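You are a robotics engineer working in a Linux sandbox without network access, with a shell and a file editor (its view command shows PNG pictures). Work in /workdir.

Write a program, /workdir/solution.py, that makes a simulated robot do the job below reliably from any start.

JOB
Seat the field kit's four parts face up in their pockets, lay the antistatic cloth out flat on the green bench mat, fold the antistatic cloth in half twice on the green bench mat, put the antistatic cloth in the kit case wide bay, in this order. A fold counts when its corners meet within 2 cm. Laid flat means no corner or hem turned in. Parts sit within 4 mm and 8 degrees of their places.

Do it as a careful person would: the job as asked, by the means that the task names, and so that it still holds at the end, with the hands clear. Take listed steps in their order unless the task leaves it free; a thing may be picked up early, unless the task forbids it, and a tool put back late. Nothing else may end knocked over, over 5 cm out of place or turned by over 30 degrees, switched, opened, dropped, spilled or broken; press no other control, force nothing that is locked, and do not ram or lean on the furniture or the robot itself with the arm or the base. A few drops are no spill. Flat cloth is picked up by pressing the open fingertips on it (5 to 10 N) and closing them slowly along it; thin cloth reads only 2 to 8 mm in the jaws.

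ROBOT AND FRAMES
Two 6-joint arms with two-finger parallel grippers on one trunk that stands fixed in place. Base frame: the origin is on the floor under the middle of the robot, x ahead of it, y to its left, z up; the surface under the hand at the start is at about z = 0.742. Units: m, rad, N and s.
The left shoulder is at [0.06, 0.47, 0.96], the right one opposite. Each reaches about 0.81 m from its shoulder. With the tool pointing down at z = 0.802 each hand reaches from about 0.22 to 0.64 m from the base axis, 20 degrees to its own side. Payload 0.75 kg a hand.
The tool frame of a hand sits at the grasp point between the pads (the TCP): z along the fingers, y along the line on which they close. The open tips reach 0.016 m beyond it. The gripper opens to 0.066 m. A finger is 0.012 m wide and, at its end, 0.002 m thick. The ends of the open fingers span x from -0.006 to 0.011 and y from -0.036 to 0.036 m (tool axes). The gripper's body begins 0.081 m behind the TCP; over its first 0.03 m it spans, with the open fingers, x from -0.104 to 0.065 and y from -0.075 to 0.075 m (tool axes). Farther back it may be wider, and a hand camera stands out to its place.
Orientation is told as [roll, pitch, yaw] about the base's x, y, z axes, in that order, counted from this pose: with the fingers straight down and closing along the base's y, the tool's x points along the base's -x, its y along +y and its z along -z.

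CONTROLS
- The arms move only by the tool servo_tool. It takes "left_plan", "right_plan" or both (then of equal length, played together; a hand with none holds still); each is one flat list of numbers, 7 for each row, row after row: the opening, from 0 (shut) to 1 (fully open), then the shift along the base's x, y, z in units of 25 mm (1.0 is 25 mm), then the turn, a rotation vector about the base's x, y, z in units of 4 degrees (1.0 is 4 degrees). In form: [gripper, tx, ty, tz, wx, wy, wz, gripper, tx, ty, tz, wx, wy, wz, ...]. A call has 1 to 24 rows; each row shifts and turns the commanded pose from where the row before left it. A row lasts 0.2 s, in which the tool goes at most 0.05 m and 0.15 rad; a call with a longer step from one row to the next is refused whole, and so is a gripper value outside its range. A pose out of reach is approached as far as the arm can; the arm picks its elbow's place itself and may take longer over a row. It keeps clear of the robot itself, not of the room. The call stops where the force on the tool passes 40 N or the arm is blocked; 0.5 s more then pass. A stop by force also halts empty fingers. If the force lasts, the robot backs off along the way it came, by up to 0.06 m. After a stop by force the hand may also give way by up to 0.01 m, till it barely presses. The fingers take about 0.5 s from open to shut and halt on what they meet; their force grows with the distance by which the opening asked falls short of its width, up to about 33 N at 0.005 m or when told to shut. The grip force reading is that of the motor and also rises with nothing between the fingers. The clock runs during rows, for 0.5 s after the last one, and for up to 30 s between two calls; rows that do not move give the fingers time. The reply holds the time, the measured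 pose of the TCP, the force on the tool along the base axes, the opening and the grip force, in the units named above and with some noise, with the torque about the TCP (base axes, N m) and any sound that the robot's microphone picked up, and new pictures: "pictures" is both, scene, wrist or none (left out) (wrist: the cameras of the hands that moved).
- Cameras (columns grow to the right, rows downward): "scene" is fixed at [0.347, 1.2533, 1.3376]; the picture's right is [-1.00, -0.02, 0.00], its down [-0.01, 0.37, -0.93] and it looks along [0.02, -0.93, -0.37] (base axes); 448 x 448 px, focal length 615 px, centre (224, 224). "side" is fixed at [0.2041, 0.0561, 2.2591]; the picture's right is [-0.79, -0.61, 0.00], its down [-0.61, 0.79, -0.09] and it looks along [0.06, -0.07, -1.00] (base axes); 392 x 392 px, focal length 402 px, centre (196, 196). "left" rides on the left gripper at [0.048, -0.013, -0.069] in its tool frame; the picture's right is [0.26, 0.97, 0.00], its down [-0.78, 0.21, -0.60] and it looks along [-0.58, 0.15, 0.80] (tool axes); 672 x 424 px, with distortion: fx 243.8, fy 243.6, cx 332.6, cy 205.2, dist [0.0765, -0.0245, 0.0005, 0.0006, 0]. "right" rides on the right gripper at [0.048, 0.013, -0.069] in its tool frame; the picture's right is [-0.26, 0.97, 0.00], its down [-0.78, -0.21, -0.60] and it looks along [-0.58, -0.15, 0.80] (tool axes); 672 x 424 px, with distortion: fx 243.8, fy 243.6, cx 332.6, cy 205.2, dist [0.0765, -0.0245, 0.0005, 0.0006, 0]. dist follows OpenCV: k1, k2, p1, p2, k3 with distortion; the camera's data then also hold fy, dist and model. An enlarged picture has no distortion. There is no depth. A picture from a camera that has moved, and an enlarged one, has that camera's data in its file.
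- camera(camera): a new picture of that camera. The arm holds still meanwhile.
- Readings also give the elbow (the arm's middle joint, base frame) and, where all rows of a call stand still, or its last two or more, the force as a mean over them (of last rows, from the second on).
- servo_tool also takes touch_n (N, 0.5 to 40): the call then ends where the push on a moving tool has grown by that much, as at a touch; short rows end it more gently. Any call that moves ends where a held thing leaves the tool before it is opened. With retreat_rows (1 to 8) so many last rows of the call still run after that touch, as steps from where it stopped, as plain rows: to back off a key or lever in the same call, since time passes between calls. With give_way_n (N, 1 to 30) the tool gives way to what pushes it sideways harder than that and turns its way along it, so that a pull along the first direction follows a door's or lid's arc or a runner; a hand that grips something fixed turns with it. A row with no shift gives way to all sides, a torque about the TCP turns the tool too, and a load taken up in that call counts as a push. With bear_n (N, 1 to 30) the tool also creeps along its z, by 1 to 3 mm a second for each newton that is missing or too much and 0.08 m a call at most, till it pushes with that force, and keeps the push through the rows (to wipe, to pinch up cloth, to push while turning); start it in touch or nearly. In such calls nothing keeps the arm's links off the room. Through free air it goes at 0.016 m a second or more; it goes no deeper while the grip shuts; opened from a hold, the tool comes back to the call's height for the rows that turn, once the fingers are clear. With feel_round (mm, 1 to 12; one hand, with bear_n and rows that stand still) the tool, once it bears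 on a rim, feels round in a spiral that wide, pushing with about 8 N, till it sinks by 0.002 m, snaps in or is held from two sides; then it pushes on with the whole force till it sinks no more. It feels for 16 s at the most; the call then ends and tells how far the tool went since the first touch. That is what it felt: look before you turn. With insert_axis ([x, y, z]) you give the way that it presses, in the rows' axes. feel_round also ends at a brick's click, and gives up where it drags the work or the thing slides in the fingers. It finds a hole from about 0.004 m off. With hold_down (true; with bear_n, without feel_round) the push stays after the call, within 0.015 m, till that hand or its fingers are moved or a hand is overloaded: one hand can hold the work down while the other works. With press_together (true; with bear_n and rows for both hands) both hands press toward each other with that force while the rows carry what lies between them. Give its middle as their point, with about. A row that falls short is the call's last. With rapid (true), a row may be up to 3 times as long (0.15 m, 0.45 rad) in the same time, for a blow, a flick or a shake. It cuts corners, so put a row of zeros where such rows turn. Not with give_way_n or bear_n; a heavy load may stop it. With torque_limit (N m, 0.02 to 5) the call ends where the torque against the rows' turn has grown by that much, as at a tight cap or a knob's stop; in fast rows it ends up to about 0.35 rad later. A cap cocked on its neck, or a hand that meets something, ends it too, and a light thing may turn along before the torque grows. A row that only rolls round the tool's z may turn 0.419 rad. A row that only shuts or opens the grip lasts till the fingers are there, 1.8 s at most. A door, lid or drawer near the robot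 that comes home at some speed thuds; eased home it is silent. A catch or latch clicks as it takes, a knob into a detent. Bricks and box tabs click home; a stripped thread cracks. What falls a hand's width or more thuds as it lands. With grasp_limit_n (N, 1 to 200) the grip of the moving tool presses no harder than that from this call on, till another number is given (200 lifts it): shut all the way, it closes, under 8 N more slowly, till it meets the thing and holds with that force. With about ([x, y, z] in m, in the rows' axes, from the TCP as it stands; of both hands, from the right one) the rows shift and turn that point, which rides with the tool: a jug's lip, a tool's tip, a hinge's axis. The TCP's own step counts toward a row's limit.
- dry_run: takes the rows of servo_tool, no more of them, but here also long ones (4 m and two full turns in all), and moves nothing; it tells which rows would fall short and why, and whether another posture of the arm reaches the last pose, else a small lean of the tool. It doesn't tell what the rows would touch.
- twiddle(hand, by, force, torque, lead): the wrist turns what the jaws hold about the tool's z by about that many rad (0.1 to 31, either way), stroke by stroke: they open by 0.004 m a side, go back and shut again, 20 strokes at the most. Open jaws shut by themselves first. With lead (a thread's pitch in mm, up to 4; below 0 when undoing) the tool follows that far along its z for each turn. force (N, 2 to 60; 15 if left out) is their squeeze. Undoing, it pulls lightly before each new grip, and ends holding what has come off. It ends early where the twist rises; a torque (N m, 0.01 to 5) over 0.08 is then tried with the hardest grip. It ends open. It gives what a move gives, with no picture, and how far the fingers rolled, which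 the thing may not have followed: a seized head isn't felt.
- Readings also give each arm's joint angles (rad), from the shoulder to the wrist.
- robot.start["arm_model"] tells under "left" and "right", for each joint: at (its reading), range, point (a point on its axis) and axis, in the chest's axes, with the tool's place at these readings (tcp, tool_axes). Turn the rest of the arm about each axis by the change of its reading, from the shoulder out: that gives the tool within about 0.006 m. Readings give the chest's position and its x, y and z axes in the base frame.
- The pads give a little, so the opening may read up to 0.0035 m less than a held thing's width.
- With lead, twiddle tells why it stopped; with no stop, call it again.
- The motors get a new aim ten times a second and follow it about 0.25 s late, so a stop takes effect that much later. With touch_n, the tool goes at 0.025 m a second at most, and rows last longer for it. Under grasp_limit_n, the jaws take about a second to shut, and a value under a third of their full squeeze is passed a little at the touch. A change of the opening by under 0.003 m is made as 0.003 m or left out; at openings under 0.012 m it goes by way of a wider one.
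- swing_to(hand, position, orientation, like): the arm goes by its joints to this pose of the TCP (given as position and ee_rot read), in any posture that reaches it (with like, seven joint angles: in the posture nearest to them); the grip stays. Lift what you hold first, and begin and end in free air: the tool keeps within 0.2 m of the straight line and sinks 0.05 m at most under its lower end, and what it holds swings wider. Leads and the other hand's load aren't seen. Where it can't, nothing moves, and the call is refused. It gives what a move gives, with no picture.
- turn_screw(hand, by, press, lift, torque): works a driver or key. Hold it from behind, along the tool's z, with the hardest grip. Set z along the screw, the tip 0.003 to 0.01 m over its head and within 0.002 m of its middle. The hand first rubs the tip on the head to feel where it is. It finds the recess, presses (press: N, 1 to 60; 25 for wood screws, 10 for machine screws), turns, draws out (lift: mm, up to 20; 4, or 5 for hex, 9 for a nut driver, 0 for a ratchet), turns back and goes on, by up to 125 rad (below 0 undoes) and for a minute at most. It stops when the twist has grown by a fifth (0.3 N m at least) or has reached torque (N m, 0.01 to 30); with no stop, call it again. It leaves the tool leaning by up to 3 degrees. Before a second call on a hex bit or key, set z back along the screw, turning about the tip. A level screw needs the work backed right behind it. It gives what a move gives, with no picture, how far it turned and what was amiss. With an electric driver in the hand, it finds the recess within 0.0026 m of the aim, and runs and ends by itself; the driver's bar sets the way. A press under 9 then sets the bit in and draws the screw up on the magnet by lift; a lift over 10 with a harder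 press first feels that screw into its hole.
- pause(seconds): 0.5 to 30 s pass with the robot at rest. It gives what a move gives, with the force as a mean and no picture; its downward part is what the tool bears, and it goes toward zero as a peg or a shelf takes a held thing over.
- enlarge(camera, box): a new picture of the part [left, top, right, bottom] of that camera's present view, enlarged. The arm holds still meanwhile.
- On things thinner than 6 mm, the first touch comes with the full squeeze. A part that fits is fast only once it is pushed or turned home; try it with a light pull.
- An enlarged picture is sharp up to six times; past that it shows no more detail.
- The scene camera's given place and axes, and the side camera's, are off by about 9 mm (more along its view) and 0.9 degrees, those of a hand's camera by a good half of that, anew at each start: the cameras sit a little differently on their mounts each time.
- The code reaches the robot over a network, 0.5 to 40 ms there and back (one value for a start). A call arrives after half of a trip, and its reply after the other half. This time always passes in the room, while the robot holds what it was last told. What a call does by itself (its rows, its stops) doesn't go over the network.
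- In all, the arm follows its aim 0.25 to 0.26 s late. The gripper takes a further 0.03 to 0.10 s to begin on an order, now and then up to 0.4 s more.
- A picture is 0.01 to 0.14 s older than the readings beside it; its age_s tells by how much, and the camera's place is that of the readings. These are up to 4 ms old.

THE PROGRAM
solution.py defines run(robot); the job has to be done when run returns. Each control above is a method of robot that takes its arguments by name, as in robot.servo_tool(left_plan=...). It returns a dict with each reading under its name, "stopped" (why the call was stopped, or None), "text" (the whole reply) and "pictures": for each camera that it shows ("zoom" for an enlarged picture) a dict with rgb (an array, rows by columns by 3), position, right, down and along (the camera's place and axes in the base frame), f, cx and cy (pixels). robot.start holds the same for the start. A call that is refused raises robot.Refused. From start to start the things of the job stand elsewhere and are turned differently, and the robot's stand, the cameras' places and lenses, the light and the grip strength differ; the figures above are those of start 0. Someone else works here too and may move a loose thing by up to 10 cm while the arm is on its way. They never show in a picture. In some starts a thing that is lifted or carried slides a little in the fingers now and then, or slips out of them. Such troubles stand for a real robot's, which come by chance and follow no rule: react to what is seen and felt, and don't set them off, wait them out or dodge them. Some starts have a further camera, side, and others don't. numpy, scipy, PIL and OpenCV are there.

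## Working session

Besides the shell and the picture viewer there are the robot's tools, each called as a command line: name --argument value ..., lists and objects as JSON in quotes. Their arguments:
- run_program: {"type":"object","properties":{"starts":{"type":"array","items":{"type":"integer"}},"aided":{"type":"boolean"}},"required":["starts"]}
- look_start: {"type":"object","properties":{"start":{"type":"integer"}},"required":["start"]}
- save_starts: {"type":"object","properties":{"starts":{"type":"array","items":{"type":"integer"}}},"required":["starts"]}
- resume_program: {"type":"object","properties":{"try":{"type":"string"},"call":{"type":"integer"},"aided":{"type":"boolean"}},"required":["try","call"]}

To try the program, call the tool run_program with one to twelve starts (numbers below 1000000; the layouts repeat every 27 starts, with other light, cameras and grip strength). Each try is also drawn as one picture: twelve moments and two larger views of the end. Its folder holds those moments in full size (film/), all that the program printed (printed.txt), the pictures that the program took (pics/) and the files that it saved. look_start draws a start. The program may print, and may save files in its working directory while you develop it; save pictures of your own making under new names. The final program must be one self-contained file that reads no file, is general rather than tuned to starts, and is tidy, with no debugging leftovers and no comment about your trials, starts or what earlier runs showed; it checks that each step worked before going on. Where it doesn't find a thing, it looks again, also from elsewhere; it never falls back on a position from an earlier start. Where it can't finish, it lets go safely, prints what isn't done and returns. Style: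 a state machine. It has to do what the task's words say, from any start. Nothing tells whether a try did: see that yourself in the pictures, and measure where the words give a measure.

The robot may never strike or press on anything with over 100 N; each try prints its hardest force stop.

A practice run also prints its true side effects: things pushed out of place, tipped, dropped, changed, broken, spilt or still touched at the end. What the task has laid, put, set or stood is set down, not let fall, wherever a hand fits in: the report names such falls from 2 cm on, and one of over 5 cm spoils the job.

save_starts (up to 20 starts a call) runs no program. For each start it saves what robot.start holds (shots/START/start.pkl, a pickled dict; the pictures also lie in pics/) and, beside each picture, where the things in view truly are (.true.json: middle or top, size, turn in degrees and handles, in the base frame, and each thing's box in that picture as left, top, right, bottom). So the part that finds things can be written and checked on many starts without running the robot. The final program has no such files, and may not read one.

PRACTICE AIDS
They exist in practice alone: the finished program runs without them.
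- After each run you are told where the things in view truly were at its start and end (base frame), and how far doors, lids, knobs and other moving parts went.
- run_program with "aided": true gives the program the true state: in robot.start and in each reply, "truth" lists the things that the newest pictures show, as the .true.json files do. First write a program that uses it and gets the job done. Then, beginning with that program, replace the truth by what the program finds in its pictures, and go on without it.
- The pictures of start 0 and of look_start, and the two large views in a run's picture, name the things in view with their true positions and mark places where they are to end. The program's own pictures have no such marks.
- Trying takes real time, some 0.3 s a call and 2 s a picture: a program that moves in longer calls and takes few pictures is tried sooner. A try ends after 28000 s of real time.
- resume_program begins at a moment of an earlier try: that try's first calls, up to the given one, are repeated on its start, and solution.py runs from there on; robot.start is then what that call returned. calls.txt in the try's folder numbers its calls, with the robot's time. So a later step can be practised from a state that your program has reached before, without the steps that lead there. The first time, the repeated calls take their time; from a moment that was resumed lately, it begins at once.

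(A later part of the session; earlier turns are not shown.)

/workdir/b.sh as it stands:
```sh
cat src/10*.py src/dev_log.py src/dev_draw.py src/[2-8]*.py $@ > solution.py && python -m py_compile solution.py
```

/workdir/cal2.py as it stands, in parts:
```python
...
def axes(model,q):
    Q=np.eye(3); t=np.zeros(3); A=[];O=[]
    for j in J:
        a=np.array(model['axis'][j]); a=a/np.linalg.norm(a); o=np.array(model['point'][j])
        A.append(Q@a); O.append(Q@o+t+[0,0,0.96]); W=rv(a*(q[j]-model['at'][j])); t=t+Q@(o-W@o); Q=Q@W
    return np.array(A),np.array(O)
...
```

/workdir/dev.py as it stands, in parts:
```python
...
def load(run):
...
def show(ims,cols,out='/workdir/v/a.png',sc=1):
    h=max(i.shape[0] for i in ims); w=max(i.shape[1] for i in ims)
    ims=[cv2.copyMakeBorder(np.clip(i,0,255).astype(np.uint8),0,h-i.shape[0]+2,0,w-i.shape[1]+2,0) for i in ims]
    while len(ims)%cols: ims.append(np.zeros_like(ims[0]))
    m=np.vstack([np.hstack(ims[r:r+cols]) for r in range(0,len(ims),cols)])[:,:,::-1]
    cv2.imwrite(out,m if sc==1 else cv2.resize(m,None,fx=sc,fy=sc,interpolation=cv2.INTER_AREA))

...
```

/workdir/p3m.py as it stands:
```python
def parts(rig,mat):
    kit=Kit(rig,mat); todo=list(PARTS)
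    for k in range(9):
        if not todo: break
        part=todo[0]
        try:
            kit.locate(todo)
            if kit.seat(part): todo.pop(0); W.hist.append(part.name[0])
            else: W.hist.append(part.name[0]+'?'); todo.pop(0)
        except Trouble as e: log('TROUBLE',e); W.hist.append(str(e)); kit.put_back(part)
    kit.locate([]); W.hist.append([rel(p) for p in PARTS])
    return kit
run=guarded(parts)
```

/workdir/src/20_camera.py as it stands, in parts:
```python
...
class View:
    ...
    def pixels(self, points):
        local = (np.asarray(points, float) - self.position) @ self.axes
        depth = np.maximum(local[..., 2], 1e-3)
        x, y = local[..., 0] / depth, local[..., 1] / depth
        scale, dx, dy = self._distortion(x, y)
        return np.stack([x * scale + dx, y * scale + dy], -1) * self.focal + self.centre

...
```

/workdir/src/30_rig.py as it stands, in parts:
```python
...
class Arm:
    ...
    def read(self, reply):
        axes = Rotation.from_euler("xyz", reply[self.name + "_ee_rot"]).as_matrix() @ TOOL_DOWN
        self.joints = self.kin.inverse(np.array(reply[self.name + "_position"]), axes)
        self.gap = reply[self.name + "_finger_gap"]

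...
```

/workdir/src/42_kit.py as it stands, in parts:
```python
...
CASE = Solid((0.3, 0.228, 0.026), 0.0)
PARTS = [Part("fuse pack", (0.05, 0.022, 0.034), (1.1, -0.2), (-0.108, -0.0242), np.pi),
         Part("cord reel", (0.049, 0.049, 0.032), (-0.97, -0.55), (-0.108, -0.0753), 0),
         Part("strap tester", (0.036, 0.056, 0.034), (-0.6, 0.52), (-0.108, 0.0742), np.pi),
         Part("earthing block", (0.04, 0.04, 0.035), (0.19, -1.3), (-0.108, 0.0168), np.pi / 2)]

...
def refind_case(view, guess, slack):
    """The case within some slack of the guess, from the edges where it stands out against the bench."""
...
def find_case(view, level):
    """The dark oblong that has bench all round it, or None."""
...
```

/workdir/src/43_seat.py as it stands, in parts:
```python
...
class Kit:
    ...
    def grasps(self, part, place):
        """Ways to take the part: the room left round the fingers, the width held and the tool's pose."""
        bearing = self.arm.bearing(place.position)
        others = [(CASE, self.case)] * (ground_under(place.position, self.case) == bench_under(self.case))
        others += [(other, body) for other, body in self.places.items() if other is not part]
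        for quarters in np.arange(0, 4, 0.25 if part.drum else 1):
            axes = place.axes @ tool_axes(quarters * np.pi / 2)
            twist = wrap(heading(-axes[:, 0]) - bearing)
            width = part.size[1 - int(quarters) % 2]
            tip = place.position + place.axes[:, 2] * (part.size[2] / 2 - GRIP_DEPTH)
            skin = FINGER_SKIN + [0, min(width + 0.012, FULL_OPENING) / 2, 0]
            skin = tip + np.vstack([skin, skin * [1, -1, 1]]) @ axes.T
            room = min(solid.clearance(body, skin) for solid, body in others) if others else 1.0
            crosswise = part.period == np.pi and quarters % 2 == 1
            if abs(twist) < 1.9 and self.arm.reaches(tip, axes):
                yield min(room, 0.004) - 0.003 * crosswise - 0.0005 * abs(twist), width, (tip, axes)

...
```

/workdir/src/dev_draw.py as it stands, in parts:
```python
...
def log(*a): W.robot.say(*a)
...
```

run_program --starts '[3,5,7,16,20]' --aided true

```text
start 3: the program ran to its end; ended at 57 s after 61 calls; force stops 0; side effects: none; picture: runs/048_start3/film.png
truly, at the start (base frame, m): strap tester middle [0.332, 0.181, 0.757], turned -105.0 degrees; earthing block middle [0.329, 0.248, 0.759], turned -81.0 degrees; fuse pack middle [0.368, 0.352, 0.757], turned 118.0 degrees; cord reel middle [0.264, 0.06, 0.756], turned -126.0 degrees; antistatic cloth middle [0.443, -0.589, 0.759], its own corners [[0.342, -0.54, 0.741], [0.464, -0.523, 0.741], [0.484, -0.696, 0.741], [0.372, -0.681, 0.741]], 25% lying open; green bench mat top [0.501, -0.19, 0.742], turned -90.0 degrees; kit case wide bay top [0.565, 0.172, 0.744], turned -90.0 degrees; kit case middle [0.528, 0.172, 0.753], turned -180.0 degrees
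truly, at the end (base frame, m): strap tester middle [0.332, 0.181, 0.757], turned -105.0 degrees; earthing block middle [0.329, 0.248, 0.759], turned -81.0 degrees; fuse pack middle [0.368, 0.352, 0.757], turned 118.0 degrees; cord reel middle [0.264, 0.06, 0.756], turned -126.0 degrees; antistatic cloth middle [0.443, -0.589, 0.759], its own corners [[0.342, -0.54, 0.741], [0.464, -0.523, 0.741], [0.484, -0.696, 0.741], [0.372, -0.681, 0.741]], 25% lying open; green bench mat top [0.501, -0.19, 0.742], turned -90.0 degrees; kit case wide bay top [0.565, 0.172, 0.744], turned -90.0 degrees
truly, parts that move: shipping carton right bottom flap turns from 90 (shut) to 0 (open) degrees: -0 at the start, -0 to -0 on the way, -0 at the end; shipping carton back bottom flap turns from 90 (shut) to 0 (open) degrees: 0 at the start, 0 to 0 on the way, 0 at the end; shipping carton right wall turns from 90 (shut) to 0 (open) degrees: 2 at the start, 2 to 2 on the way, 2 at the end; shipping carton back wall turns from 90 (shut) to 0 (open) degrees: 178 at the start, 178 to 178 on the way, 178 at the end
57.5 EXC TypeError("can't multiply sequence by non-int of type 'numpy.bool'")

start 5: the program ran to its end; ended at 41 s after 43 calls; force stops 0; side effects: none; picture: runs/048_start5/film.png
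truly, at the start (base frame, m): strap tester middle [0.343, 0.145, 0.758], turned -180.0 degrees; earthing block middle [0.331, 0.42, 0.759], turned -29.0 degrees; fuse pack middle [0.429, 0.436, 0.757], turned -100.0 degrees; cord reel middle [0.311, 0.27, 0.756], turned 82.0 degrees; antistatic cloth middle [0.457, -0.467, 0.759], its own corners [[0.35, -0.495, 0.741], [0.424, -0.414, 0.741], [0.533, -0.535, 0.741], [0.507, -0.593, 0.741]], 26% lying open; green bench mat top [0.501, -0.09, 0.742], turned -90.0 degrees; kit case wide bay top [0.565, 0.272, 0.744], turned -90.0 degrees; kit case middle [0.528, 0.272, 0.753], turned -180.0 degrees
truly, at the end (base frame, m): strap tester middle [0.343, 0.145, 0.758], turned -180.0 degrees; earthing block middle [0.331, 0.42, 0.759], turned -29.0 degrees; fuse pack middle [0.429, 0.436, 0.757], turned -100.0 degrees; cord reel middle [0.311, 0.27, 0.756], turned 82.0 degrees; antistatic cloth middle [0.457, -0.467, 0.759], its own corners [[0.35, -0.495, 0.741], [0.424, -0.414, 0.741], [0.533, -0.535, 0.741], [0.507, -0.593, 0.741]], 26% lying open; green bench mat top [0.501, -0.09, 0.742], turned -90.0 degrees; kit case wide bay top [0.565, 0.272, 0.744], turned -90.0 degrees; kit case middle [0.528, 0.272, 0.753], turned -180.0 degrees
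41.3 EXC TypeError("can't multiply sequence by non-int of type 'numpy.bool'")

start 7: the program ran to its end; ended at 40 s after 43 calls; force stops 0; side effects: none; picture: runs/048_start7/film.png
truly, at the start (base frame, m): strap tester middle [0.316, 0.26, 0.757], turned -85.0 degrees; earthing block middle [0.376, 0.431, 0.759], turned 3.0 degrees; fuse pack middle [0.318, 0.404, 0.757], turned 97.0 degrees; cord reel middle [0.317, 0.186, 0.756], turned -98.0 degrees; antistatic cloth middle [0.535, -0.512, 0.76], its own corners [[0.428, -0.522, 0.741], [0.539, -0.45, 0.741], [0.601, -0.59, 0.741], [0.514, -0.586, 0.748]], 27% lying open; green bench mat top [0.5, -0.09, 0.742], turned -90.0 degrees; kit case wide bay top [0.565, 0.272, 0.744], turned -90.0 degrees; kit case middle [0.528, 0.272, 0.753], turned -180.0 degrees
truly, at the end (base frame, m): strap tester middle [0.316, 0.26, 0.757], turned -85.0 degrees; earthing block middle [0.376, 0.431, 0.759], turned 3.0 degrees; fuse pack middle [0.318, 0.404, 0.757], turned 97.0 degrees; cord reel middle [0.317, 0.186, 0.756], turned -98.0 degrees; antistatic cloth middle [0.535, -0.512, 0.76], its own corners [[0.428, -0.522, 0.741], [0.539, -0.45, 0.741], [0.601, -0.59, 0.741], [0.514, -0.586, 0.748]], 27% lying open; green bench mat top [0.5, -0.09, 0.742], turned -90.0 degrees; kit case wide bay top [0.565, 0.272, 0.744], turned -90.0 degrees; kit case middle [0.528, 0.272, 0.753], turned -180.0 degrees
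40.3 EXC TypeError("can't multiply sequence by non-int of type 'numpy.bool'")

start 16: the program ran to its end; ended at 41 s after 43 calls; force stops 0; side effects: none; picture: runs/048_start16/film.png
truly, at the start (base frame, m): strap tester middle [0.347, 0.232, 0.757], turned -86.0 degrees; earthing block middle [0.361, 0.359, 0.759], turned -35.0 degrees; fuse pack middle [0.368, 0.448, 0.757], turned 132.0 degrees; cord reel middle [0.357, 0.157, 0.756], turned -164.0 degrees; antistatic cloth middle [0.479, -0.503, 0.758], its own corners [[0.369, -0.473, 0.741], [0.478, -0.444, 0.741], [0.548, -0.602, 0.741], [0.445, -0.567, 0.751]], 27% lying open; green bench mat top [0.551, -0.09, 0.742], turned -90.0 degrees; kit case wide bay top [0.615, 0.272, 0.744], turned -90.0 degrees; kit case middle [0.578, 0.272, 0.753], turned -180.0 degrees
truly, at the end (base frame, m): strap tester middle [0.347, 0.232, 0.757], turned -86.0 degrees; earthing block middle [0.361, 0.359, 0.759], turned -35.0 degrees; fuse pack middle [0.368, 0.448, 0.757], turned 132.0 degrees; cord reel middle [0.357, 0.157, 0.756], turned -164.0 degrees; antistatic cloth middle [0.479, -0.503, 0.758], its own corners [[0.369, -0.473, 0.741], [0.478, -0.444, 0.741], [0.548, -0.602, 0.741], [0.445, -0.567, 0.751]], 27% lying open; green bench mat top [0.551, -0.09, 0.742], turned -90.0 degrees; kit case wide bay top [0.615, 0.272, 0.744], turned -90.0 degrees; kit case middle [0.578, 0.272, 0.753], turned -180.0 degrees
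41.0 EXC TypeError("can't multiply sequence by non-int of type 'numpy.bool'")

start 20: the program ran to its end; ended at 41 s after 43 calls; force stops 0; side effects: none; picture: runs/048_start20/film.png
truly, at the start (base frame, m): strap tester middle [0.322, 0.195, 0.757], turned -92.0 degrees; earthing block middle [0.295, 0.272, 0.759], turned -55.0 degrees; fuse pack middle [0.299, 0.373, 0.757], turned 107.0 degrees; cord reel middle [0.297, 0.135, 0.756], turned -95.0 degrees; antistatic cloth middle [0.451, -0.492, 0.757], its own corners [[0.338, -0.521, 0.741], [0.443, -0.442, 0.741], [0.536, -0.563, 0.741], [0.442, -0.655, 0.741]], 32% lying open; green bench mat top [0.5, -0.14, 0.742], turned -90.0 degrees; kit case wide bay top [0.565, 0.222, 0.744], turned -90.0 degrees; kit case middle [0.528, 0.222, 0.753], turned -180.0 degrees
truly, at the end (base frame, m): strap tester middle [0.322, 0.195, 0.757], turned -92.0 degrees; earthing block middle [0.295, 0.272, 0.759], turned -55.0 degrees; fuse pack middle [0.299, 0.373, 0.757], turned 107.0 degrees; cord reel middle [0.297, 0.135, 0.756], turned -95.0 degrees; antistatic cloth middle [0.451, -0.492, 0.757], its own corners [[0.338, -0.521, 0.741], [0.443, -0.442, 0.741], [0.536, -0.563, 0.741], [0.442, -0.655, 0.741]], 32% lying open; green bench mat top [0.5, -0.14, 0.742], turned -90.0 degrees; kit case wide bay top [0.565, 0.222, 0.744], turned -90.0 degrees; kit case middle [0.528, 0.222, 0.753], turned -180.0 degrees
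truly, parts that move: shipping carton right bottom flap turns from 90 (shut) to 0 (open) degrees: -0 at the start, -0 to -0 on the way, -0 at the end; shipping carton back bottom flap turns from 90 (shut) to 0 (open) degrees: 0 at the start, 0 to 0 on the way, 0 at the end; shipping carton right wall turns from 90 (shut) to 0 (open) degrees: 2 at the start, 2 to 2 on the way, 2 at the end
40.7 EXC TypeError("can't multiply sequence by non-int of type 'numpy.bool'")
```

```bash
cd /workdir && sed -i 's/others = \[(CASE, self.case)\] \* (ground_under(place.position, self.case) == bench_under(self.case))/others = [(CASE, self.case)] if ground_under(place.position, self.case) == bench_under(self.case) else []/' src/43_seat.py && sh b.sh p3m.py; cat runs/048_start3/log.txt | head -5
```

```text
40 t38 mat [ 0.5001 -0.2004 -0.0219] 0.7437
43 t42 case 4425.294 [0.5384 0.1554 0.7542] -0.0252 0.8678 133
61 t58 Traceback (most recent call last):
  File "solution.py", line 187, in run
    W.mat=mat; body(rig,mat)
```

run_program --starts '[5]' --aided true

```text
start 5: the program ran to its end; ended at 1107 s after 1349 calls; force stops 0; side effects: none; picture: runs/049_start5/film.png
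truly, at the start (base frame, m): strap tester middle [0.343, 0.145, 0.758], turned -180.0 degrees; earthing block middle [0.331, 0.42, 0.759], turned -29.0 degrees; fuse pack middle [0.429, 0.436, 0.757], turned -100.0 degrees; cord reel middle [0.311, 0.27, 0.756], turned 82.0 degrees; antistatic cloth middle [0.457, -0.467, 0.759], its own corners [[0.35, -0.495, 0.741], [0.424, -0.414, 0.741], [0.533, -0.535, 0.741], [0.507, -0.593, 0.741]], 26% lying open; green bench mat top [0.501, -0.09, 0.742], turned -90.0 degrees; kit case wide bay top [0.565, 0.272, 0.744], turned -90.0 degrees; kit case middle [0.528, 0.272, 0.753], turned -180.0 degrees
truly, at the end (base frame, m): strap tester middle [0.343, 0.147, 0.758], turned -179.0 degrees; earthing block middle [0.331, 0.42, 0.759], turned -29.0 degrees; fuse pack middle [0.422, 0.245, 0.765], turned 180.0 degrees; cord reel middle [0.423, 0.193, 0.764], turned -167.0 degrees; antistatic cloth middle [0.457, -0.467, 0.759], its own corners [[0.35, -0.495, 0.741], [0.424, -0.414, 0.741], [0.533, -0.535, 0.741], [0.507, -0.593, 0.741]], 26% lying open; green bench mat top [0.501, -0.09, 0.742], turned -90.0 degrees; kit case wide bay top [0.569, 0.27, 0.744], turned -89.0 degrees; kit case middle [0.533, 0.27, 0.753], turned -179.0 degrees
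truly, parts that move: shipping carton right wall turns from 90 (shut) to 0 (open) degrees: 2 at the start, 2 to 2 on the way, 2 at the end; shipping carton right bottom flap turns from 90 (shut) to 0 (open) degrees: -0 at the start, -0 to -0 on the way, -0 at the end; shipping carton right top flap turns from 90 (shut) to 0 (open) degrees: -0 at the start, -0 to -0 on the way, -0 at the end; shipping carton back wall turns from 90 (shut) to 0 (open) degrees: 178 at the start, 178 to 178 on the way, 178 at the end; shipping carton back bottom flap turns from 90 (shut) to 0 (open) degrees: 0 at the start, 0 to 0 on the way, 0 at the end; shipping carton back top flap turns from 90 (shut) to 0 (open) degrees: 0 at the start, 0 to 0 on the way, 0 at the end
1106.8 the fuse pack won't go into its pocket the fuse pack won't go into its pocket the fuse pack won't go into its pocket the fuse pack won't go into its pocket f? the cord reel won't go into its pocket the cord reel won't go into its pocket c the strap tester won't go into its pocket [[-3.4, 1.1, 0.0, -1.0, 0.0], [-3.3, 0.2, 0.0, 0.0, 0.0], [-84.1, -193.9, -7.0, 0.0, 3.0], [-91.4, 136.7, -6.0, -30.0, 0.0]]
```

```bash
cd /workdir && cat > lg.sh <<'E'
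# usage: lg.sh RUN_start [grep]
grep -E "${2:-.}" runs/$1/log.txt | python -c "
import sys,re
for l in sys.stdin: print(re.sub(r' +',' ',re.sub(r'(\d+\.\d)\d+(?![\d]*e)',lambda m:m.group(0)[:5] if m.group(0).startswith('0.') else m.group(1),l.rstrip())).replace('[ ','[').replace(' ]',']').replace(', ',',')[:${3:-170}])"
E
sh lg.sh 049_start5 | head -60
```

```text
40 t36 mat [0.501 -0.094 -0.006] 0.743
43 t40 case 4520.4 [0.531 0.265 0.753] -0.008 0.521 164
46 t45 close fuse pack [0.805 -5.8 -0.098] 0.339 108 0.003 0.022
50 t52 close fuse pack [-0.602 8.1 -1.0] 0.747 109 0.003 0.022
56 t58 gripped [-0.344 0.615 -0.785] 0.021 0.022
60 t62 sight [2.0 1.1 -0.632] 0.156 184 [4.4 0.411 2.2] [0.003 0.501 0.043] 0.361 112
66 t67 sight [0.119 0.342 -0.013] 0.134 162 [4.7 0.542 2.3] [0.000 -0.084 0.031] 0.262 114
71 t71 crept [0.229 0.187 0.276] [-0.193 -0.359 0.025] [-0.0,-0.8,15.0,0.0,1.0]
72 t72 down [-0.205 -0.360 -1.3] 14.6 2.8
73 t73 down [0.571 -0.902 -1.7] 14.2 6.5
81 t78 sight [-0.227 -0.098 -0.117] 0.149 170 [4.7 0.571 2.2] [-0.023 -0.09 0.032] 0.280 109
87 t83 crept [0.013 0.613 -0.839] [-0.362 -1.5 -0.083] [-0.0,-0.8,16.0,0.0,2.0]
88 t84 down [0.422 -0.666 0.206] 16.2 3.3
89 t85 down [1.1 -0.319 -2.0] 13.9 5.0
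97 t90 sight [0.093 -0.065 0.160] 0.144 176 [4.6 0.503 2.2] [-0.034 0.016 0.025] 0.257 117
102 t94 crept [0.564 0.364 -0.363] [-0.440 -0.232 0.125] [1.0,-0.8,16.0,0.0,1.0]
103 t95 down [1.9 -0.620 -1.3] 14.6 2.2
104 t96 down [2.7 -1.1 -1.7] 14.2 5.8
112 t102 sight [-0.025 0.022 -0.275] 0.149 177 [4.7 0.637 2.3] [-0.030 -0.014 0.028] 0.279 115
118 t106 crept [-0.113 0.146 -0.674] [-0.572 -0.955 -0.151] [-1.0,-0.8,16.0,0.0,1.0]
119 t108 down [0.005 -0.841 0.411] 16.4 3.7
120 t108 down [0.264 -0.815 -1.5] 14.4 5.7
125 t112 sight [0.041 0.064 0.187] 0.121 156 [4.8 0.475 2.2] [-0.029 -0.046 0.030] 0.233 116
129 t115 crept [-0.088 -0.246 0.147] [-0.099 -0.210 0.185] [1.0,1.2,15.0,0.0,0.0]
130 t116 down [0.464 1.1 -1.4] 14.5 2.7
131 t117 down [1.5 0.474 -1.6] 14.3 6.4
139 t123 sight [0.007 0.145 -0.276] 0.135 177 [4.6 0.775 2.4] [0.025 -0.051 0.054] 0.266 119
145 t128 crept [0.117 -0.102 -0.709] [-0.528 -0.862 0.252] [-0.0,-1.8,16.0,0.0,1.0]
146 t128 down [0.288 -1.7 -0.602] 15.3 2.7
147 t129 down [1.2 -2.1 -1.2] 14.7 6.0
155 t135 sight [0.224 -0.424 0.159] 0.138 164 [4.7 0.516 2.2] [-0.010 1.0 0.001] 0.250 121
160 t139 crept [0.395 0.369 0.093] [-0.247 0.310 0.262] [2.0,0.2,15.0,0.0,0.0]
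161 t140 down [2.6 -0.432 -0.045] 15.9 4.1
169 t145 sight [-0.271 0.173 0.013] 0.157 175 [4.6 0.668 2.1] [-0.035 -0.069 0.056] 0.268 120
176 t151 crept [0.967 -1.0 1.2] [0.223 -0.100 0.325] [-2.0,-0.8,14.0,0.0,0.0]
181 t154 sight [-0.165 0.012 0.033] 0.137 166 [4.7 0.585 2.2] [-0.043 0.155 0.033] 0.258 119
188 t160 crept [0.564 0.311 -0.199] [-0.657 -1.0 0.831] [1.0,-1.8,15.0,1.0,2.0]
189 t161 down [1.5 -2.0 -0.678] 15.3 3.1
190 t162 down [2.5 -2.0 -1.2] 14.7 6.5
198 t167 sight [0.211 0.166 0.052] 0.176 178 [5.1 0.827 1.7] [0.016 1.3 0.071] 0.279 125
203 t171 crept [0.508 0.059 -0.967] [-0.106 0.820 0.385] [-0.0,0.2,16.0,0.0,1.0]
204 t172 down [-0.395 0.500 -0.340] 15.6 2.8
205 t173 down [0.516 -0.343 -0.718] 15.2 6.4
206 t174 TROUBLE the fuse pack won't go into its pocket
213 t185 case 4741.0 [0.532 0.265 0.753] -0.009 0.439 166
216 t188 close fuse pack [1.7 -0.917 -0.290] 0.501 99 0.003 0.022
219 t190 close fuse pack [-0.256 -0.001 -0.541] 0.478 129 0.004 0.022
223 t194 gripped [-0.381 1.2 0.383] 0.021 0.022
227 t198 sight [1.3 1.2 -0.330] 0.176 182 [1.2 0.209 3.1] [-0.009 0.162 0.080] 0.325 111
233 t202 sight [0.194 0.505 0.007] 0.141 172 [0.958 0.667 3.1] [-0.015 -0.234 0.085] 0.357 106
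237 t206 crept [0.030 0.435 -0.002] [-0.285 -0.735 0.140] [-0.0,-0.8,15.0,0.0,1.0]
238 t206 down [-0.039 -0.619 -1.4] 14.5 2.5
239 t207 down [0.821 -0.841 -1.6] 14.3 6.3
247 t213 sight [0.085 -0.183 -0.044] 0.158 188 [0.910 0.693 3.2] [-0.027 -0.045 0.05] 0.262 111
255 t219 crept [0.397 -0.611 -0.280] [-0.324 -0.676 0.103] [-0.0,0.2,15.0,0.0,1.0]
256 t220 down [1.1 -0.184 -0.601] 15.3 3.1
257 t221 down [1.9 -0.780 -1.8] 14.1 5.9
265 t227 sight [0.067 -0.423 -0.160] 0.146 183 [0.701 0.364 3.3] [-0.035 0.073 0.042] 0.268 108
272 t232 crept [0.720 -0.854 0.656] [-0.118 -0.580 0.324] [1.0,0.2,14.0,0.0,1.0]
279 t237 sight [-0.145 0.294 -0.007] 0.166 194 [0.963 0.505 3.2] [0.007 0.014 0.042] 0.230 111Traceback (most recent call last):
  File "<string>", line 3, in <module>
    for l in sys.stdin: print(re.sub(r' +',' ',re.sub(r'(\d+\.\d)\d+(?![\d]*e)',lambda m:m.group(0)[:5] if m.group(0).startswith('0.') else m.group(1),l.rstrip())).replace('[ ','[').replace(' ]',']').replace(', ',',')[:170])
                        ~~~~~^^^^^^^^^^^^^^^^^^^^^^^^^^^^^^^^^^^^^^^^^^^^^^^^^^^^^^^^^^^^^^^^^^^^^^^^^^^^^^^^^^^^^^^^^^^^^^^^^^^^^^^^^^^^^^^^^^^^^^^^^^^^^^^^^^^^^^^^^^^^^^^^^^^^^^^^^^^^^^^^^^^^^^^^^^^^^^^^^^^^^^^^^^^^^^^^^^^
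BrokenPipeError: [Errno 32] Broken pipe
```

```bash
cd /workdir && cat > t.py <<'E'
from dev import *
L,rig,V,e=load('049_start5'); lvl=e['mat'][3]-0.002
ids=[int(l.split()[0]) for l in open('runs/049_start5/log.txt') if ' sight ' in l]
c=find_case(V[43],lvl); acc={}
xs=np.arange(-0.16,-0.06,0.0002); ys=np.arange(-0.12,0.12,0.0002); ims=[]
for grp,sel in (('fuse',ids[0:1]),('fuse2',ids[1:4]),('tester',ids[-11:-10])):
  for z in (0.022,):
    S=0
    for i in sel:
        v=V[i]; c=refind_case(v,c,0.012); G=np.stack(np.meshgrid(xs,ys,[z-0.013],indexing='ij'),-1)[:,:,0]
        px=v.pixels(c.position+G@c.axes.T).astype(np.float32); S=S+cv2.remap(v.rgb,px,None,cv2.INTER_CUBIC)/len(sel)
    im=np.clip(S*1.8,0,255).astype(np.uint8)
    for P in PARTS:
        f=lambda x,y:(int(round((y+0.12)/0.0002)),int(round((x+0.16)/0.0002))); h=P.size/2+0.00075; x,y=-0.1113,P.pocket[1]
        if P.drum: cv2.circle(im,f(x,y),int(h[0]/0.0002),(255,0,0),1)
        else: cv2.rectangle(im,f(x-h[0],y-h[1]),f(x+h[0],y+h[1]),(255,0,0),1)
    ims.append(im[40:440])
show(ims,1,sc=0.9)
E
python t.py
```

```text
(no output)
```

View /workdir/v/a.png

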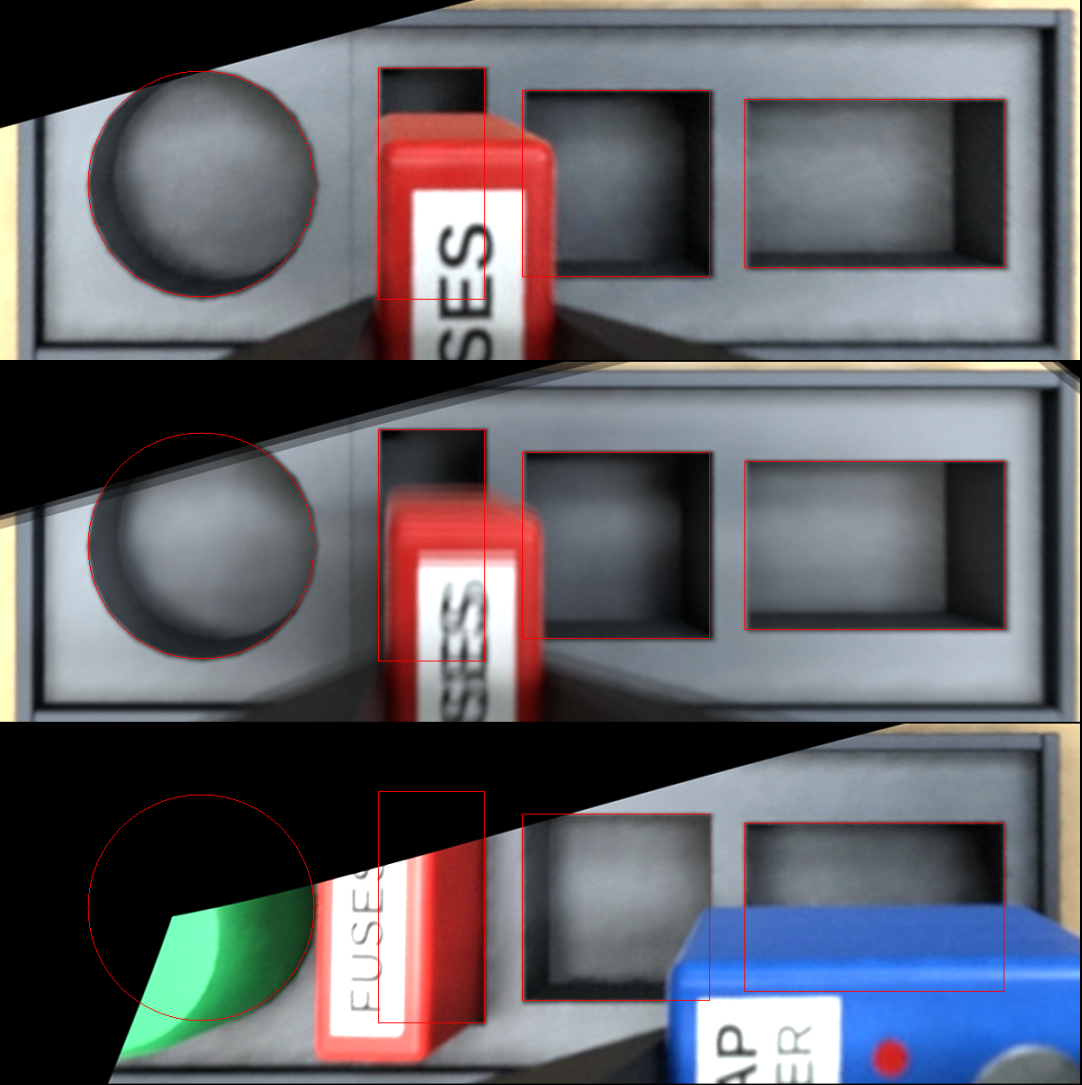

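```bash
cd /workdir && sed -i 's/(-0.108, -0.0242)/(-0.1112, -0.024)/; s/(-0.108, -0.0753)/(-0.1112, -0.0752)/; s/(-0.108, 0.0742)/(-0.1112, 0.0744)/; s/(-0.108, 0.0168)/(-0.1112, 0.017)/' src/42_kit.py && sed -i 's/for k in range(9):/for k in range(7):/' p3m.py && sh b.sh p3m.py
```

```text
(no output)
```

run_program --starts '[3,5,7,16,20,26]' --aided true

```text
start 3: the program ran to its end; ended at 328 s after 393 calls; force stops 0; side effects: none; picture: runs/050_start3/film.png
truly, at the start (base frame, m): strap tester middle [0.332, 0.181, 0.757], turned -105.0 degrees; earthing block middle [0.329, 0.248, 0.759], turned -81.0 degrees; fuse pack middle [0.368, 0.352, 0.757], turned 118.0 degrees; cord reel middle [0.264, 0.06, 0.756], turned -126.0 degrees; antistatic cloth middle [0.443, -0.589, 0.759], its own corners [[0.342, -0.54, 0.741], [0.464, -0.523, 0.741], [0.484, -0.696, 0.741], [0.372, -0.681, 0.741]], 25% lying open; green bench mat top [0.501, -0.19, 0.742], turned -90.0 degrees; kit case wide bay top [0.565, 0.172, 0.744], turned -90.0 degrees; kit case middle [0.528, 0.172, 0.753], turned -180.0 degrees
truly, at the end (base frame, m): strap tester middle [0.416, 0.247, 0.765], turned 0.0 degrees; earthing block middle [0.417, 0.189, 0.767], turned 0.0 degrees; fuse pack middle [0.418, 0.147, 0.765], turned -180.0 degrees; cord reel middle [0.418, 0.096, 0.764], turned -69.0 degrees; antistatic cloth middle [0.443, -0.589, 0.759], its own corners [[0.342, -0.54, 0.741], [0.464, -0.523, 0.741], [0.484, -0.696, 0.741], [0.372, -0.681, 0.741]], 25% lying open; green bench mat top [0.501, -0.19, 0.742], turned -90.0 degrees; kit case wide bay top [0.565, 0.172, 0.744], turned -90.0 degrees; kit case middle [0.528, 0.172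, 0.753], turned -180.0 degrees; red tape gun middle [0.484, 0.495, 0.769], turned 8.0 degrees
truly, parts that move: shipping carton right bottom flap turns from 90 (shut) to 0 (open) degrees: -0 at the start, -0 to -0 on the way, -0 at the end; shipping carton back bottom flap turns from 90 (shut) to 0 (open) degrees: 0 at the start, 0 to 0 on the way, 0 at the end; shipping carton right wall turns from 90 (shut) to 0 (open) degrees: 2 at the start, 2 to 2 on the way, 2 at the end; shipping carton back wall turns from 90 (shut) to 0 (open) degrees: 178 at the start, 178 to 178 on the way, 178 at the end; shipping carton back top flap turns from 90 (shut) to 0 (open) degrees: 0 at the start, 0 to 0 on the way, 0 at the end
327.9 f c s e [[1.2, -1.0, 0.0, 0.0, 0.0], [1.2, -0.8, 0.0, 0.0, 0.0], [-0.8, 0.6, 0.0, 0.0, 0.0], [0.2, 0.0, 2.0, 0.0, 0.0]]

start 5: the program ran to its end; ended at 229 s after 255 calls; force stops 0; side effects: none; picture: runs/050_start5/film.png
truly, at the start (base frame, m): strap tester middle [0.343, 0.145, 0.758], turned -180.0 degrees; earthing block middle [0.331, 0.42, 0.759], turned -29.0 degrees; fuse pack middle [0.429, 0.436, 0.757], turned -100.0 degrees; cord reel middle [0.311, 0.27, 0.756], turned 82.0 degrees; antistatic cloth middle [0.457, -0.467, 0.759], its own corners [[0.35, -0.495, 0.741], [0.424, -0.414, 0.741], [0.533, -0.535, 0.741], [0.507, -0.593, 0.741]], 26% lying open; green bench mat top [0.501, -0.09, 0.742], turned -90.0 degrees; kit case wide bay top [0.565, 0.272, 0.744], turned -90.0 degrees; kit case middle [0.528, 0.272, 0.753], turned -180.0 degrees
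truly, at the end (base frame, m): strap tester middle [0.416, 0.347, 0.765], turned 180.0 degrees; earthing block middle [0.418, 0.288, 0.767], turned 0.0 degrees; fuse pack middle [0.416, 0.247, 0.765], turned -180.0 degrees; cord reel middle [0.418, 0.197, 0.764], turned 130.0 degrees; antistatic cloth middle [0.457, -0.467, 0.759], its own corners [[0.35, -0.495, 0.741], [0.424, -0.414, 0.741], [0.533, -0.535, 0.741], [0.507, -0.593, 0.741]], 26% lying open; green bench mat top [0.501, -0.09, 0.742], turned -90.0 degrees; kit case wide bay top [0.565, 0.272, 0.744], turned -90.0 degrees; kit case middle [0.529, 0.272, 0.753], turned -180.0 degrees
truly, parts that move: shipping carton right wall turns from 90 (shut) to 0 (open) degrees: 2 at the start, 2 to 2 on the way, 2 at the end; shipping carton right bottom flap turns from 90 (shut) to 0 (open) degrees: -0 at the start, -0 to -0 on the way, -0 at the end; shipping carton right top flap turns from 90 (shut) to 0 (open) degrees: -0 at the start, -0 to -0 on the way, -0 at the end; shipping carton back wall turns from 90 (shut) to 0 (open) degrees: 178 at the start, 178 to 178 on the way, 178 at the end; shipping carton back bottom flap turns from 90 (shut) to 0 (open) degrees: 0 at the start, 0 to 0 on the way, 0 at the end; shipping carton back top flap turns from 90 (shut) to 0 (open) degrees: 0 at the start, 0 to 0 on the way, 0 at the end
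228.8 the fuse pack isn't where it was f c? s e [[-1.8, -1.0, 0.0, 0.0, 0.0], [0.2, 0.2, 0.0, 0.0, 0.0], [-1.8, 0.6, 0.0, 0.0, 0.0], [0.2, -1.0, 2.0, 0.0, 0.0]]

start 7: the program ran to its end; ended at 207 s after 238 calls; force stops 0; side effects: none; picture: runs/050_start7/film.png
truly, at the start (base frame, m): strap tester middle [0.316, 0.26, 0.757], turned -85.0 degrees; earthing block middle [0.376, 0.431, 0.759], turned 3.0 degrees; fuse pack middle [0.318, 0.404, 0.757], turned 97.0 degrees; cord reel middle [0.317, 0.186, 0.756], turned -98.0 degrees; antistatic cloth middle [0.535, -0.512, 0.76], its own corners [[0.428, -0.522, 0.741], [0.539, -0.45, 0.741], [0.601, -0.59, 0.741], [0.514, -0.586, 0.748]], 27% lying open; green bench mat top [0.5, -0.09, 0.742], turned -90.0 degrees; kit case wide bay top [0.565, 0.272, 0.744], turned -90.0 degrees; kit case middle [0.528, 0.272, 0.753], turned -180.0 degrees
truly, at the end (base frame, m): strap tester middle [0.417, 0.347, 0.765], turned 0.0 degrees; earthing block middle [0.418, 0.288, 0.767], turned 1.0 degrees; fuse pack middle [0.417, 0.247, 0.765], turned 180.0 degrees; cord reel middle [0.418, 0.196, 0.764], turned -49.0 degrees; antistatic cloth middle [0.535, -0.512, 0.76], its own corners [[0.428, -0.522, 0.741], [0.539, -0.45, 0.741], [0.601, -0.59, 0.741], [0.514, -0.586, 0.748]], 27% lying open; green bench mat top [0.5, -0.09, 0.742], turned -90.0 degrees; kit case wide bay top [0.565, 0.272, 0.744], turned -90.0 degrees; kit case middle [0.529, 0.272, 0.753], turned 180.0 degrees
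truly, parts that move: shipping carton right bottom flap turns from 90 (shut) to 0 (open) degrees: -0 at the start, -0 to -0 on the way, -0 at the end; shipping carton right wall turns from 90 (shut) to 0 (open) degrees: 2 at the start, 2 to 2 on the way, 2 at the end; shipping carton back bottom flap turns from 90 (shut) to 0 (open) degrees: 0 at the start, 0 to 0 on the way, 0 at the end; shipping carton right top flap turns from 90 (shut) to 0 (open) degrees: -0 at the start, -0 to -0 on the way, -0 at the end; shipping carton back wall turns from 90 (shut) to 0 (open) degrees: 178 at the start, 178 to 178 on the way, 178 at the end; shipping carton back top flap turns from 90 (shut) to 0 (open) degrees: 0 at the start, 0 to 0 on the way, 0 at the end
207.1 f c? s e [[-0.8, -1.0, 0.0, 0.0, 0.0], [0.2, -0.8, 0.0, 0.0, 0.0], [-0.8, 0.6, 0.0, 0.0, 0.0], [0.2, -1.0, 2.0, 1.0, 0.0]]

start 16: the program ran to its end; ended at 509 s after 618 calls; force stops 0; side effects: none; picture: runs/050_start16/film.png
truly, at the start (base frame, m): strap tester middle [0.347, 0.232, 0.757], turned -86.0 degrees; earthing block middle [0.361, 0.359, 0.759], turned -35.0 degrees; fuse pack middle [0.368, 0.448, 0.757], turned 132.0 degrees; cord reel middle [0.357, 0.157, 0.756], turned -164.0 degrees; antistatic cloth middle [0.479, -0.503, 0.758], its own corners [[0.369, -0.473, 0.741], [0.478, -0.444, 0.741], [0.548, -0.602, 0.741], [0.445, -0.567, 0.751]], 27% lying open; green bench mat top [0.551, -0.09, 0.742], turned -90.0 degrees; kit case wide bay top [0.615, 0.272, 0.744], turned -90.0 degrees; kit case middle [0.578, 0.272, 0.753], turned -180.0 degrees
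truly, at the end (base frame, m): strap tester middle [0.466, 0.347, 0.765], turned -1.0 degrees; earthing block middle [0.466, 0.288, 0.767], turned 0.0 degrees; fuse pack middle [0.465, 0.247, 0.765], turned 180.0 degrees; cord reel middle [0.466, 0.196, 0.764], turned -27.0 degrees; antistatic cloth middle [0.479, -0.503, 0.758], its own corners [[0.369, -0.473, 0.741], [0.478, -0.444, 0.741], [0.548, -0.602, 0.741], [0.445, -0.567, 0.751]], 27% lying open; green bench mat top [0.551, -0.09, 0.742], turned -90.0 degrees; kit case wide bay top [0.614, 0.272, 0.744], turned -90.0 degrees; kit case middle [0.577, 0.272, 0.753], turned 180.0 degrees
truly, parts that move: shipping carton right bottom flap turns from 90 (shut) to 0 (open) degrees: -0 at the start, -0 to -0 on the way, -0 at the end; shipping carton right wall turns from 90 (shut) to 0 (open) degrees: 2 at the start, 2 to 2 on the way, 2 at the end; shipping carton back bottom flap turns from 90 (shut) to 0 (open) degrees: 0 at the start, 0 to 0 on the way, 0 at the end; shipping carton back wall turns from 90 (shut) to 0 (open) degrees: 178 at the start, 178 to 178 on the way, 178 at the end; shipping carton right top flap turns from 90 (shut) to 0 (open) degrees: -0 at the start, -0 to -0 on the way, -0 at the end; shipping carton back top flap turns from 90 (shut) to 0 (open) degrees: 0 at the start, 0 to 0 on the way, 0 at the end
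508.7 f the cord reel won't go into its pocket the cord reel won't go into its pocket c? s e [[-0.8, -1.0, 0.0, 0.0, 0.0], [0.2, -0.8, 0.0, 0.0, 0.0], [0.2, 0.6, 0.0, -1.0, 0.0], [0.2, -1.0, 2.0, 0.0, 0.0]]

start 20: the program ran to its end; ended at 364 s after 437 calls; force stops 0; side effects: none; picture: runs/050_start20/film.png
truly, at the start (base frame, m): strap tester middle [0.322, 0.195, 0.757], turned -92.0 degrees; earthing block middle [0.295, 0.272, 0.759], turned -55.0 degrees; fuse pack middle [0.299, 0.373, 0.757], turned 107.0 degrees; cord reel middle [0.297, 0.135, 0.756], turned -95.0 degrees; antistatic cloth middle [0.451, -0.492, 0.757], its own corners [[0.338, -0.521, 0.741], [0.443, -0.442, 0.741], [0.536, -0.563, 0.741], [0.442, -0.655, 0.741]], 32% lying open; green bench mat top [0.5, -0.14, 0.742], turned -90.0 degrees; kit case wide bay top [0.565, 0.222, 0.744], turned -90.0 degrees; kit case middle [0.528, 0.222, 0.753], turned -180.0 degrees
truly, at the end (base frame, m): strap tester middle [0.418, 0.296, 0.765], turned 0.0 degrees; earthing block middle [0.418, 0.238, 0.767], turned 0.0 degrees; fuse pack middle [0.418, 0.197, 0.765], turned -180.0 degrees; cord reel middle [0.419, 0.147, 0.764], turned -45.0 degrees; antistatic cloth middle [0.451, -0.492, 0.757], its own corners [[0.338, -0.521, 0.741], [0.443, -0.442, 0.741], [0.536, -0.563, 0.741], [0.442, -0.655, 0.741]], 32% lying open; green bench mat top [0.5, -0.14, 0.742], turned -90.0 degrees; kit case wide bay top [0.565, 0.222, 0.744], turned -90.0 degrees; kit case middle [0.529, 0.222, 0.753], turned -180.0 degrees
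truly, parts that move: shipping carton right bottom flap turns from 90 (shut) to 0 (open) degrees: -0 at the start, -0 to -0 on the way, -0 at the end; shipping carton back bottom flap turns from 90 (shut) to 0 (open) degrees: 0 at the start, 0 to 0 on the way, 0 at the end; shipping carton right wall turns from 90 (shut) to 0 (open) degrees: 2 at the start, 2 to 2 on the way, 2 at the end; shipping carton back wall turns from 90 (shut) to 0 (open) degrees: 178 at the start, 178 to 178 on the way, 178 at the end; shipping carton right top flap turns from 90 (shut) to 0 (open) degrees: -0 at the start, -0 to -0 on the way, -0 at the end
363.8 the fuse pack won't go into its pocket f c s e [[0.2, -1.0, 0.0, 0.0, 0.0], [1.2, 0.2, 0.0, 0.0, 0.0], [0.2, -0.4, 0.0, 0.0, 0.0], [0.2, -1.0, 2.0, 0.0, 0.0]]

start 26: the program ran to its end; ended at 205 s after 237 calls; force stops 0; side effects: none; picture: runs/050_start26/film.png
truly, at the start (base frame, m): strap tester middle [0.31, 0.228, 0.757], turned -79.0 degrees; earthing block middle [0.294, 0.466, 0.759], turned -85.0 degrees; fuse pack middle [0.297, 0.281, 0.757], turned 3.0 degrees; cord reel middle [0.312, 0.396, 0.756], turned 117.0 degrees; antistatic cloth middle [0.454, -0.437, 0.758], its own corners [[0.33, -0.458, 0.741], [0.424, -0.379, 0.741], [0.544, -0.506, 0.741], [0.454, -0.553, 0.741]], 29% lying open; green bench mat top [0.5, -0.09, 0.742], turned -90.0 degrees; kit case wide bay top [0.565, 0.272, 0.744], turned -90.0 degrees; kit case middle [0.528, 0.272, 0.753], turned -180.0 degrees
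truly, at the end (base frame, m): strap tester middle [0.416, 0.347, 0.765], turned -2.0 degrees; earthing block middle [0.416, 0.289, 0.767], turned -90.0 degrees; fuse pack middle [0.416, 0.247, 0.765], turned 0.0 degrees; cord reel middle [0.414, 0.199, 0.764], turned 138.0 degrees; antistatic cloth middle [0.454, -0.437, 0.758], its own corners [[0.33, -0.458, 0.741], [0.424, -0.379, 0.741], [0.544, -0.506, 0.741], [0.454, -0.553, 0.741]], 29% lying open; green bench mat top [0.5, -0.09, 0.742], turned -90.0 degrees; kit case wide bay top [0.564, 0.272, 0.744], turned -90.0 degrees; kit case middle [0.527, 0.272, 0.753], turned 180.0 degrees
truly, parts that move: shipping carton right bottom flap turns from 90 (shut) to 0 (open) degrees: -0 at the start, -0 to -0 on the way, -0 at the end; shipping carton right wall turns from 90 (shut) to 0 (open) degrees: 2 at the start, 2 to 2 on the way, 2 at the end; shipping carton back bottom flap turns from 90 (shut) to 0 (open) degrees: 0 at the start, 0 to 0 on the way, 0 at the end; shipping carton back wall turns from 90 (shut) to 0 (open) degrees: 178 at the start, 178 to 178 on the way, 178 at the end; shipping carton right top flap turns from 90 (shut) to 0 (open) degrees: -0 at the start, -0 to -0 on the way, -0 at the end; shipping carton back top flap turns from 90 (shut) to 0 (open) degrees: 0 at the start, 0 to 0 on the way, 0 at the end
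204.5 f c s? e [[0.2, -1.0, 0.0, 0.0, 0.0], [-1.8, 2.2, 0.0, 0.0, 0.0], [0.2, 0.6, 0.0, -2.0, 0.0], [0.2, -0.0, 2.0, 0.0, 0.0]]
```

```bash
cd /workdir && cat > t.py <<'E'
import re,sys,numpy as np
for s in sys.argv[2:]:
    o=[]; lines=open(f'runs/{sys.argv[1]}_start{s}/log.txt').read().split('\n')
    for k,l in enumerate(lines):
        n=[float(x) for x in re.findall(r'-?\d+\.?\d*(?:e-?\d+)?',' '.join(l.split()[3:]))]
        if ' gripped ' in l: o.append('\n  G')
        if ' crept ' in l:
            d=[]
            for m in lines[k+1:]:
                if ' down ' not in m: break
                d=[float(x) for x in re.findall(r'-?\d+\.?\d*(?:e-?\d+)?',' '.join(m.split()[3:]))]
            o.append('(%.1f,%.1f)'%(n[0],n[1])+('->%.1f,%.1f%s'%(d[0],d[1],'IN' if d[3]<7 else 'x') if d else ''))
        if ' seat? ' in l: o.append('seat '+str(np.round(n,1).tolist()).replace(' ',''))
    print(s,*o)
E
python t.py 050 3 16 20 26 5
```

```text
3 
  G (0.4,0.3)->0.5,-0.6x (0.8,0.5)->0.8,-2.0x (-0.2,0.3)->1.9,-0.6x (-0.1,0.2)->-0.4,-0.8x (0.1,-0.2)->0.3,0.4IN seat [0.3,0.1,1.0,-0.2,2.6,0.2,138.0] 
  G (0.7,0.2)->0.2,-1.2x (-0.5,-0.0)->0.9,-1.1x (0.1,-0.5)->0.9,-0.5IN seat [0.5,-0.0,1.2,0.0,4.9,0.4,146.0] 
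  G (0.9,-0.6) (0.0,0.4)->1.1,-0.5x (0.3,-0.2)->1.0,-0.7x (0.6,1.2) (-0.3,0.2)->1.4,0.4x (-0.2,0.2)->0.3,-1.2IN seat [-0.6,-0.6,1.3,0.4,4.2,0.3,182.0] 
  G (0.8,-0.4)->-0.9,0.4IN seat [-0.7,0.0,0.4,0.1,4.9,0.3,156.0]
16 
  G (0.2,-0.4)->-0.6,-0.1IN seat [-1.0,0.7,-0.1,-1.3,3.2,0.3,135.0] 
  G (0.4,-0.6)->1.0,-0.4x (0.0,-0.2)->2.2,-1.7x (0.8,-0.0)->1.7,-1.0x (-0.2,-0.2)->0.3,-0.4x (-0.3,0.3)->1.3,-1.1x (-0.1,-0.2)->1.1,-2.1x (0.1,-0.0)->2.4,-0.4x (0.7,0.1)->-0.3,-2.2x (0.6,-0.4)->1.8,-1.3x (-0.2,0.3)->-0.1,-0.4x 
  G (-0.0,-0.2)->1.3,-1.1x (-0.0,0.7)->1.7,-1.8x (0.9,-0.3)->1.4,-1.1x (-0.3,0.1)->2.0,-2.4x (-0.1,-0.4)->0.9,-0.7x (-0.0,0.4)->2.1,-3.1x (-0.2,-0.1)->1.5,-0.6x (0.5,0.5)->1.1,-1.6x (0.7,-0.9) (0.1,-0.5)->0.5,0.2x 
  G (-0.5,-0.1)->1.7,-1.0x (-0.4,-0.0)->2.2,-1.5x (0.1,0.4)->3.1,-1.7x (0.1,0.2)->0.7,-1.6x (-0.2,0.1)->1.3,-0.0x (1.2,-0.1) (0.1,0.4)->0.8,-0.3IN seat [0.3,0.6,1.9,0.0,7.6,0.6,138.0] 
  G (-0.1,-0.1)->0.6,-1.4IN seat [-1.6,-1.4,2.9,0.1,4.7,0.4,175.0] 
  G (0.1,-0.4)->0.6,-0.5IN seat [-1.2,0.1,1.3,0.2,4.9,0.3,138.0]
20 
  G (0.2,0.5)->0.9,-0.6x (0.2,0.2)->1.8,-1.8x (0.4,-0.0)->2.5,-1.0x (-0.2,-0.1)->-0.4,-0.5x (0.4,0.2)->0.1,-0.3x (0.6,0.3)->0.8,-2.7x (-0.2,0.1)->3.2,-0.1x (0.2,0.1)->0.1,-2.1x (-0.2,-0.1)->1.8,-1.4x (-0.3,-0.1)->0.7,-0.2x 
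  G (-0.1,-0.3)->0.3,-0.3IN seat [-0.4,-0.2,1.1,-0.2,1.9,0.2,132.0] 
  G (-0.4,-0.1)->1.1,-1.8x (0.4,-0.6)->1.0,-0.8x (0.3,0.1)->3.5,-2.3x (0.3,-0.2)->-0.5,-0.7x (-0.2,-0.0)->0.1,0.5IN seat [-0.6,1.0,1.4,0.0,5.4,0.4,135.0] 
  G (0.2,0.3)->0.3,-0.7IN seat [-1.6,-0.5,2.3,0.4,4.4,0.3,165.0] 
  G (0.1,0.6)->-0.1,-0.7x (-0.0,-0.4)->1.0,-0.7x (0.6,0.0)->0.6,-0.1IN seat [-0.6,0.3,1.3,0.0,4.0,0.4,141.0]
26 
  G (-0.2,0.4)->0.4,-0.4IN seat [-1.3,0.9,0.4,-0.8,3.5,0.3,111.0] 
  G (0.4,-0.5)->0.0,-0.5x (0.0,-0.2)->1.1,-1.4x (0.1,0.3)->1.8,-1.4x (0.1,-0.2)->-1.1,-0.5IN seat [-2.2,2.5,-0.2,0.0,4.6,0.6,117.0] 
  G (-0.1,-0.1)->0.8,-0.8IN seat [-2.2,-0.6,3.5,0.2,5.5,0.4,164.0] 
  G (0.8,0.0)->-0.8,-0.9IN seat [-1.2,-0.3,0.9,0.3,4.7,0.4,141.0]
5 
  G (0.1,-0.5)->0.5,-0.1x (0.0,-0.1)->2.3,-1.1x (-0.3,0.1)->0.7,0.0IN seat [-1.4,0.9,1.5,-0.6,3.9,0.4,149.0] 
  G (-0.0,-0.3)->0.6,-0.9IN seat [0.7,0.7,1.0,0.0,6.0,0.4,151.0] 
  G (0.3,-0.0)->1.3,-0.2IN seat [-1.1,0.0,1.6,0.3,5.1,0.4,180.0] 
  G (1.4,-0.6) (-0.2,-0.0)->0.1,0.0IN seat [0.2,-0.2,1.2,0.8,4.9,0.5,151.0]
```

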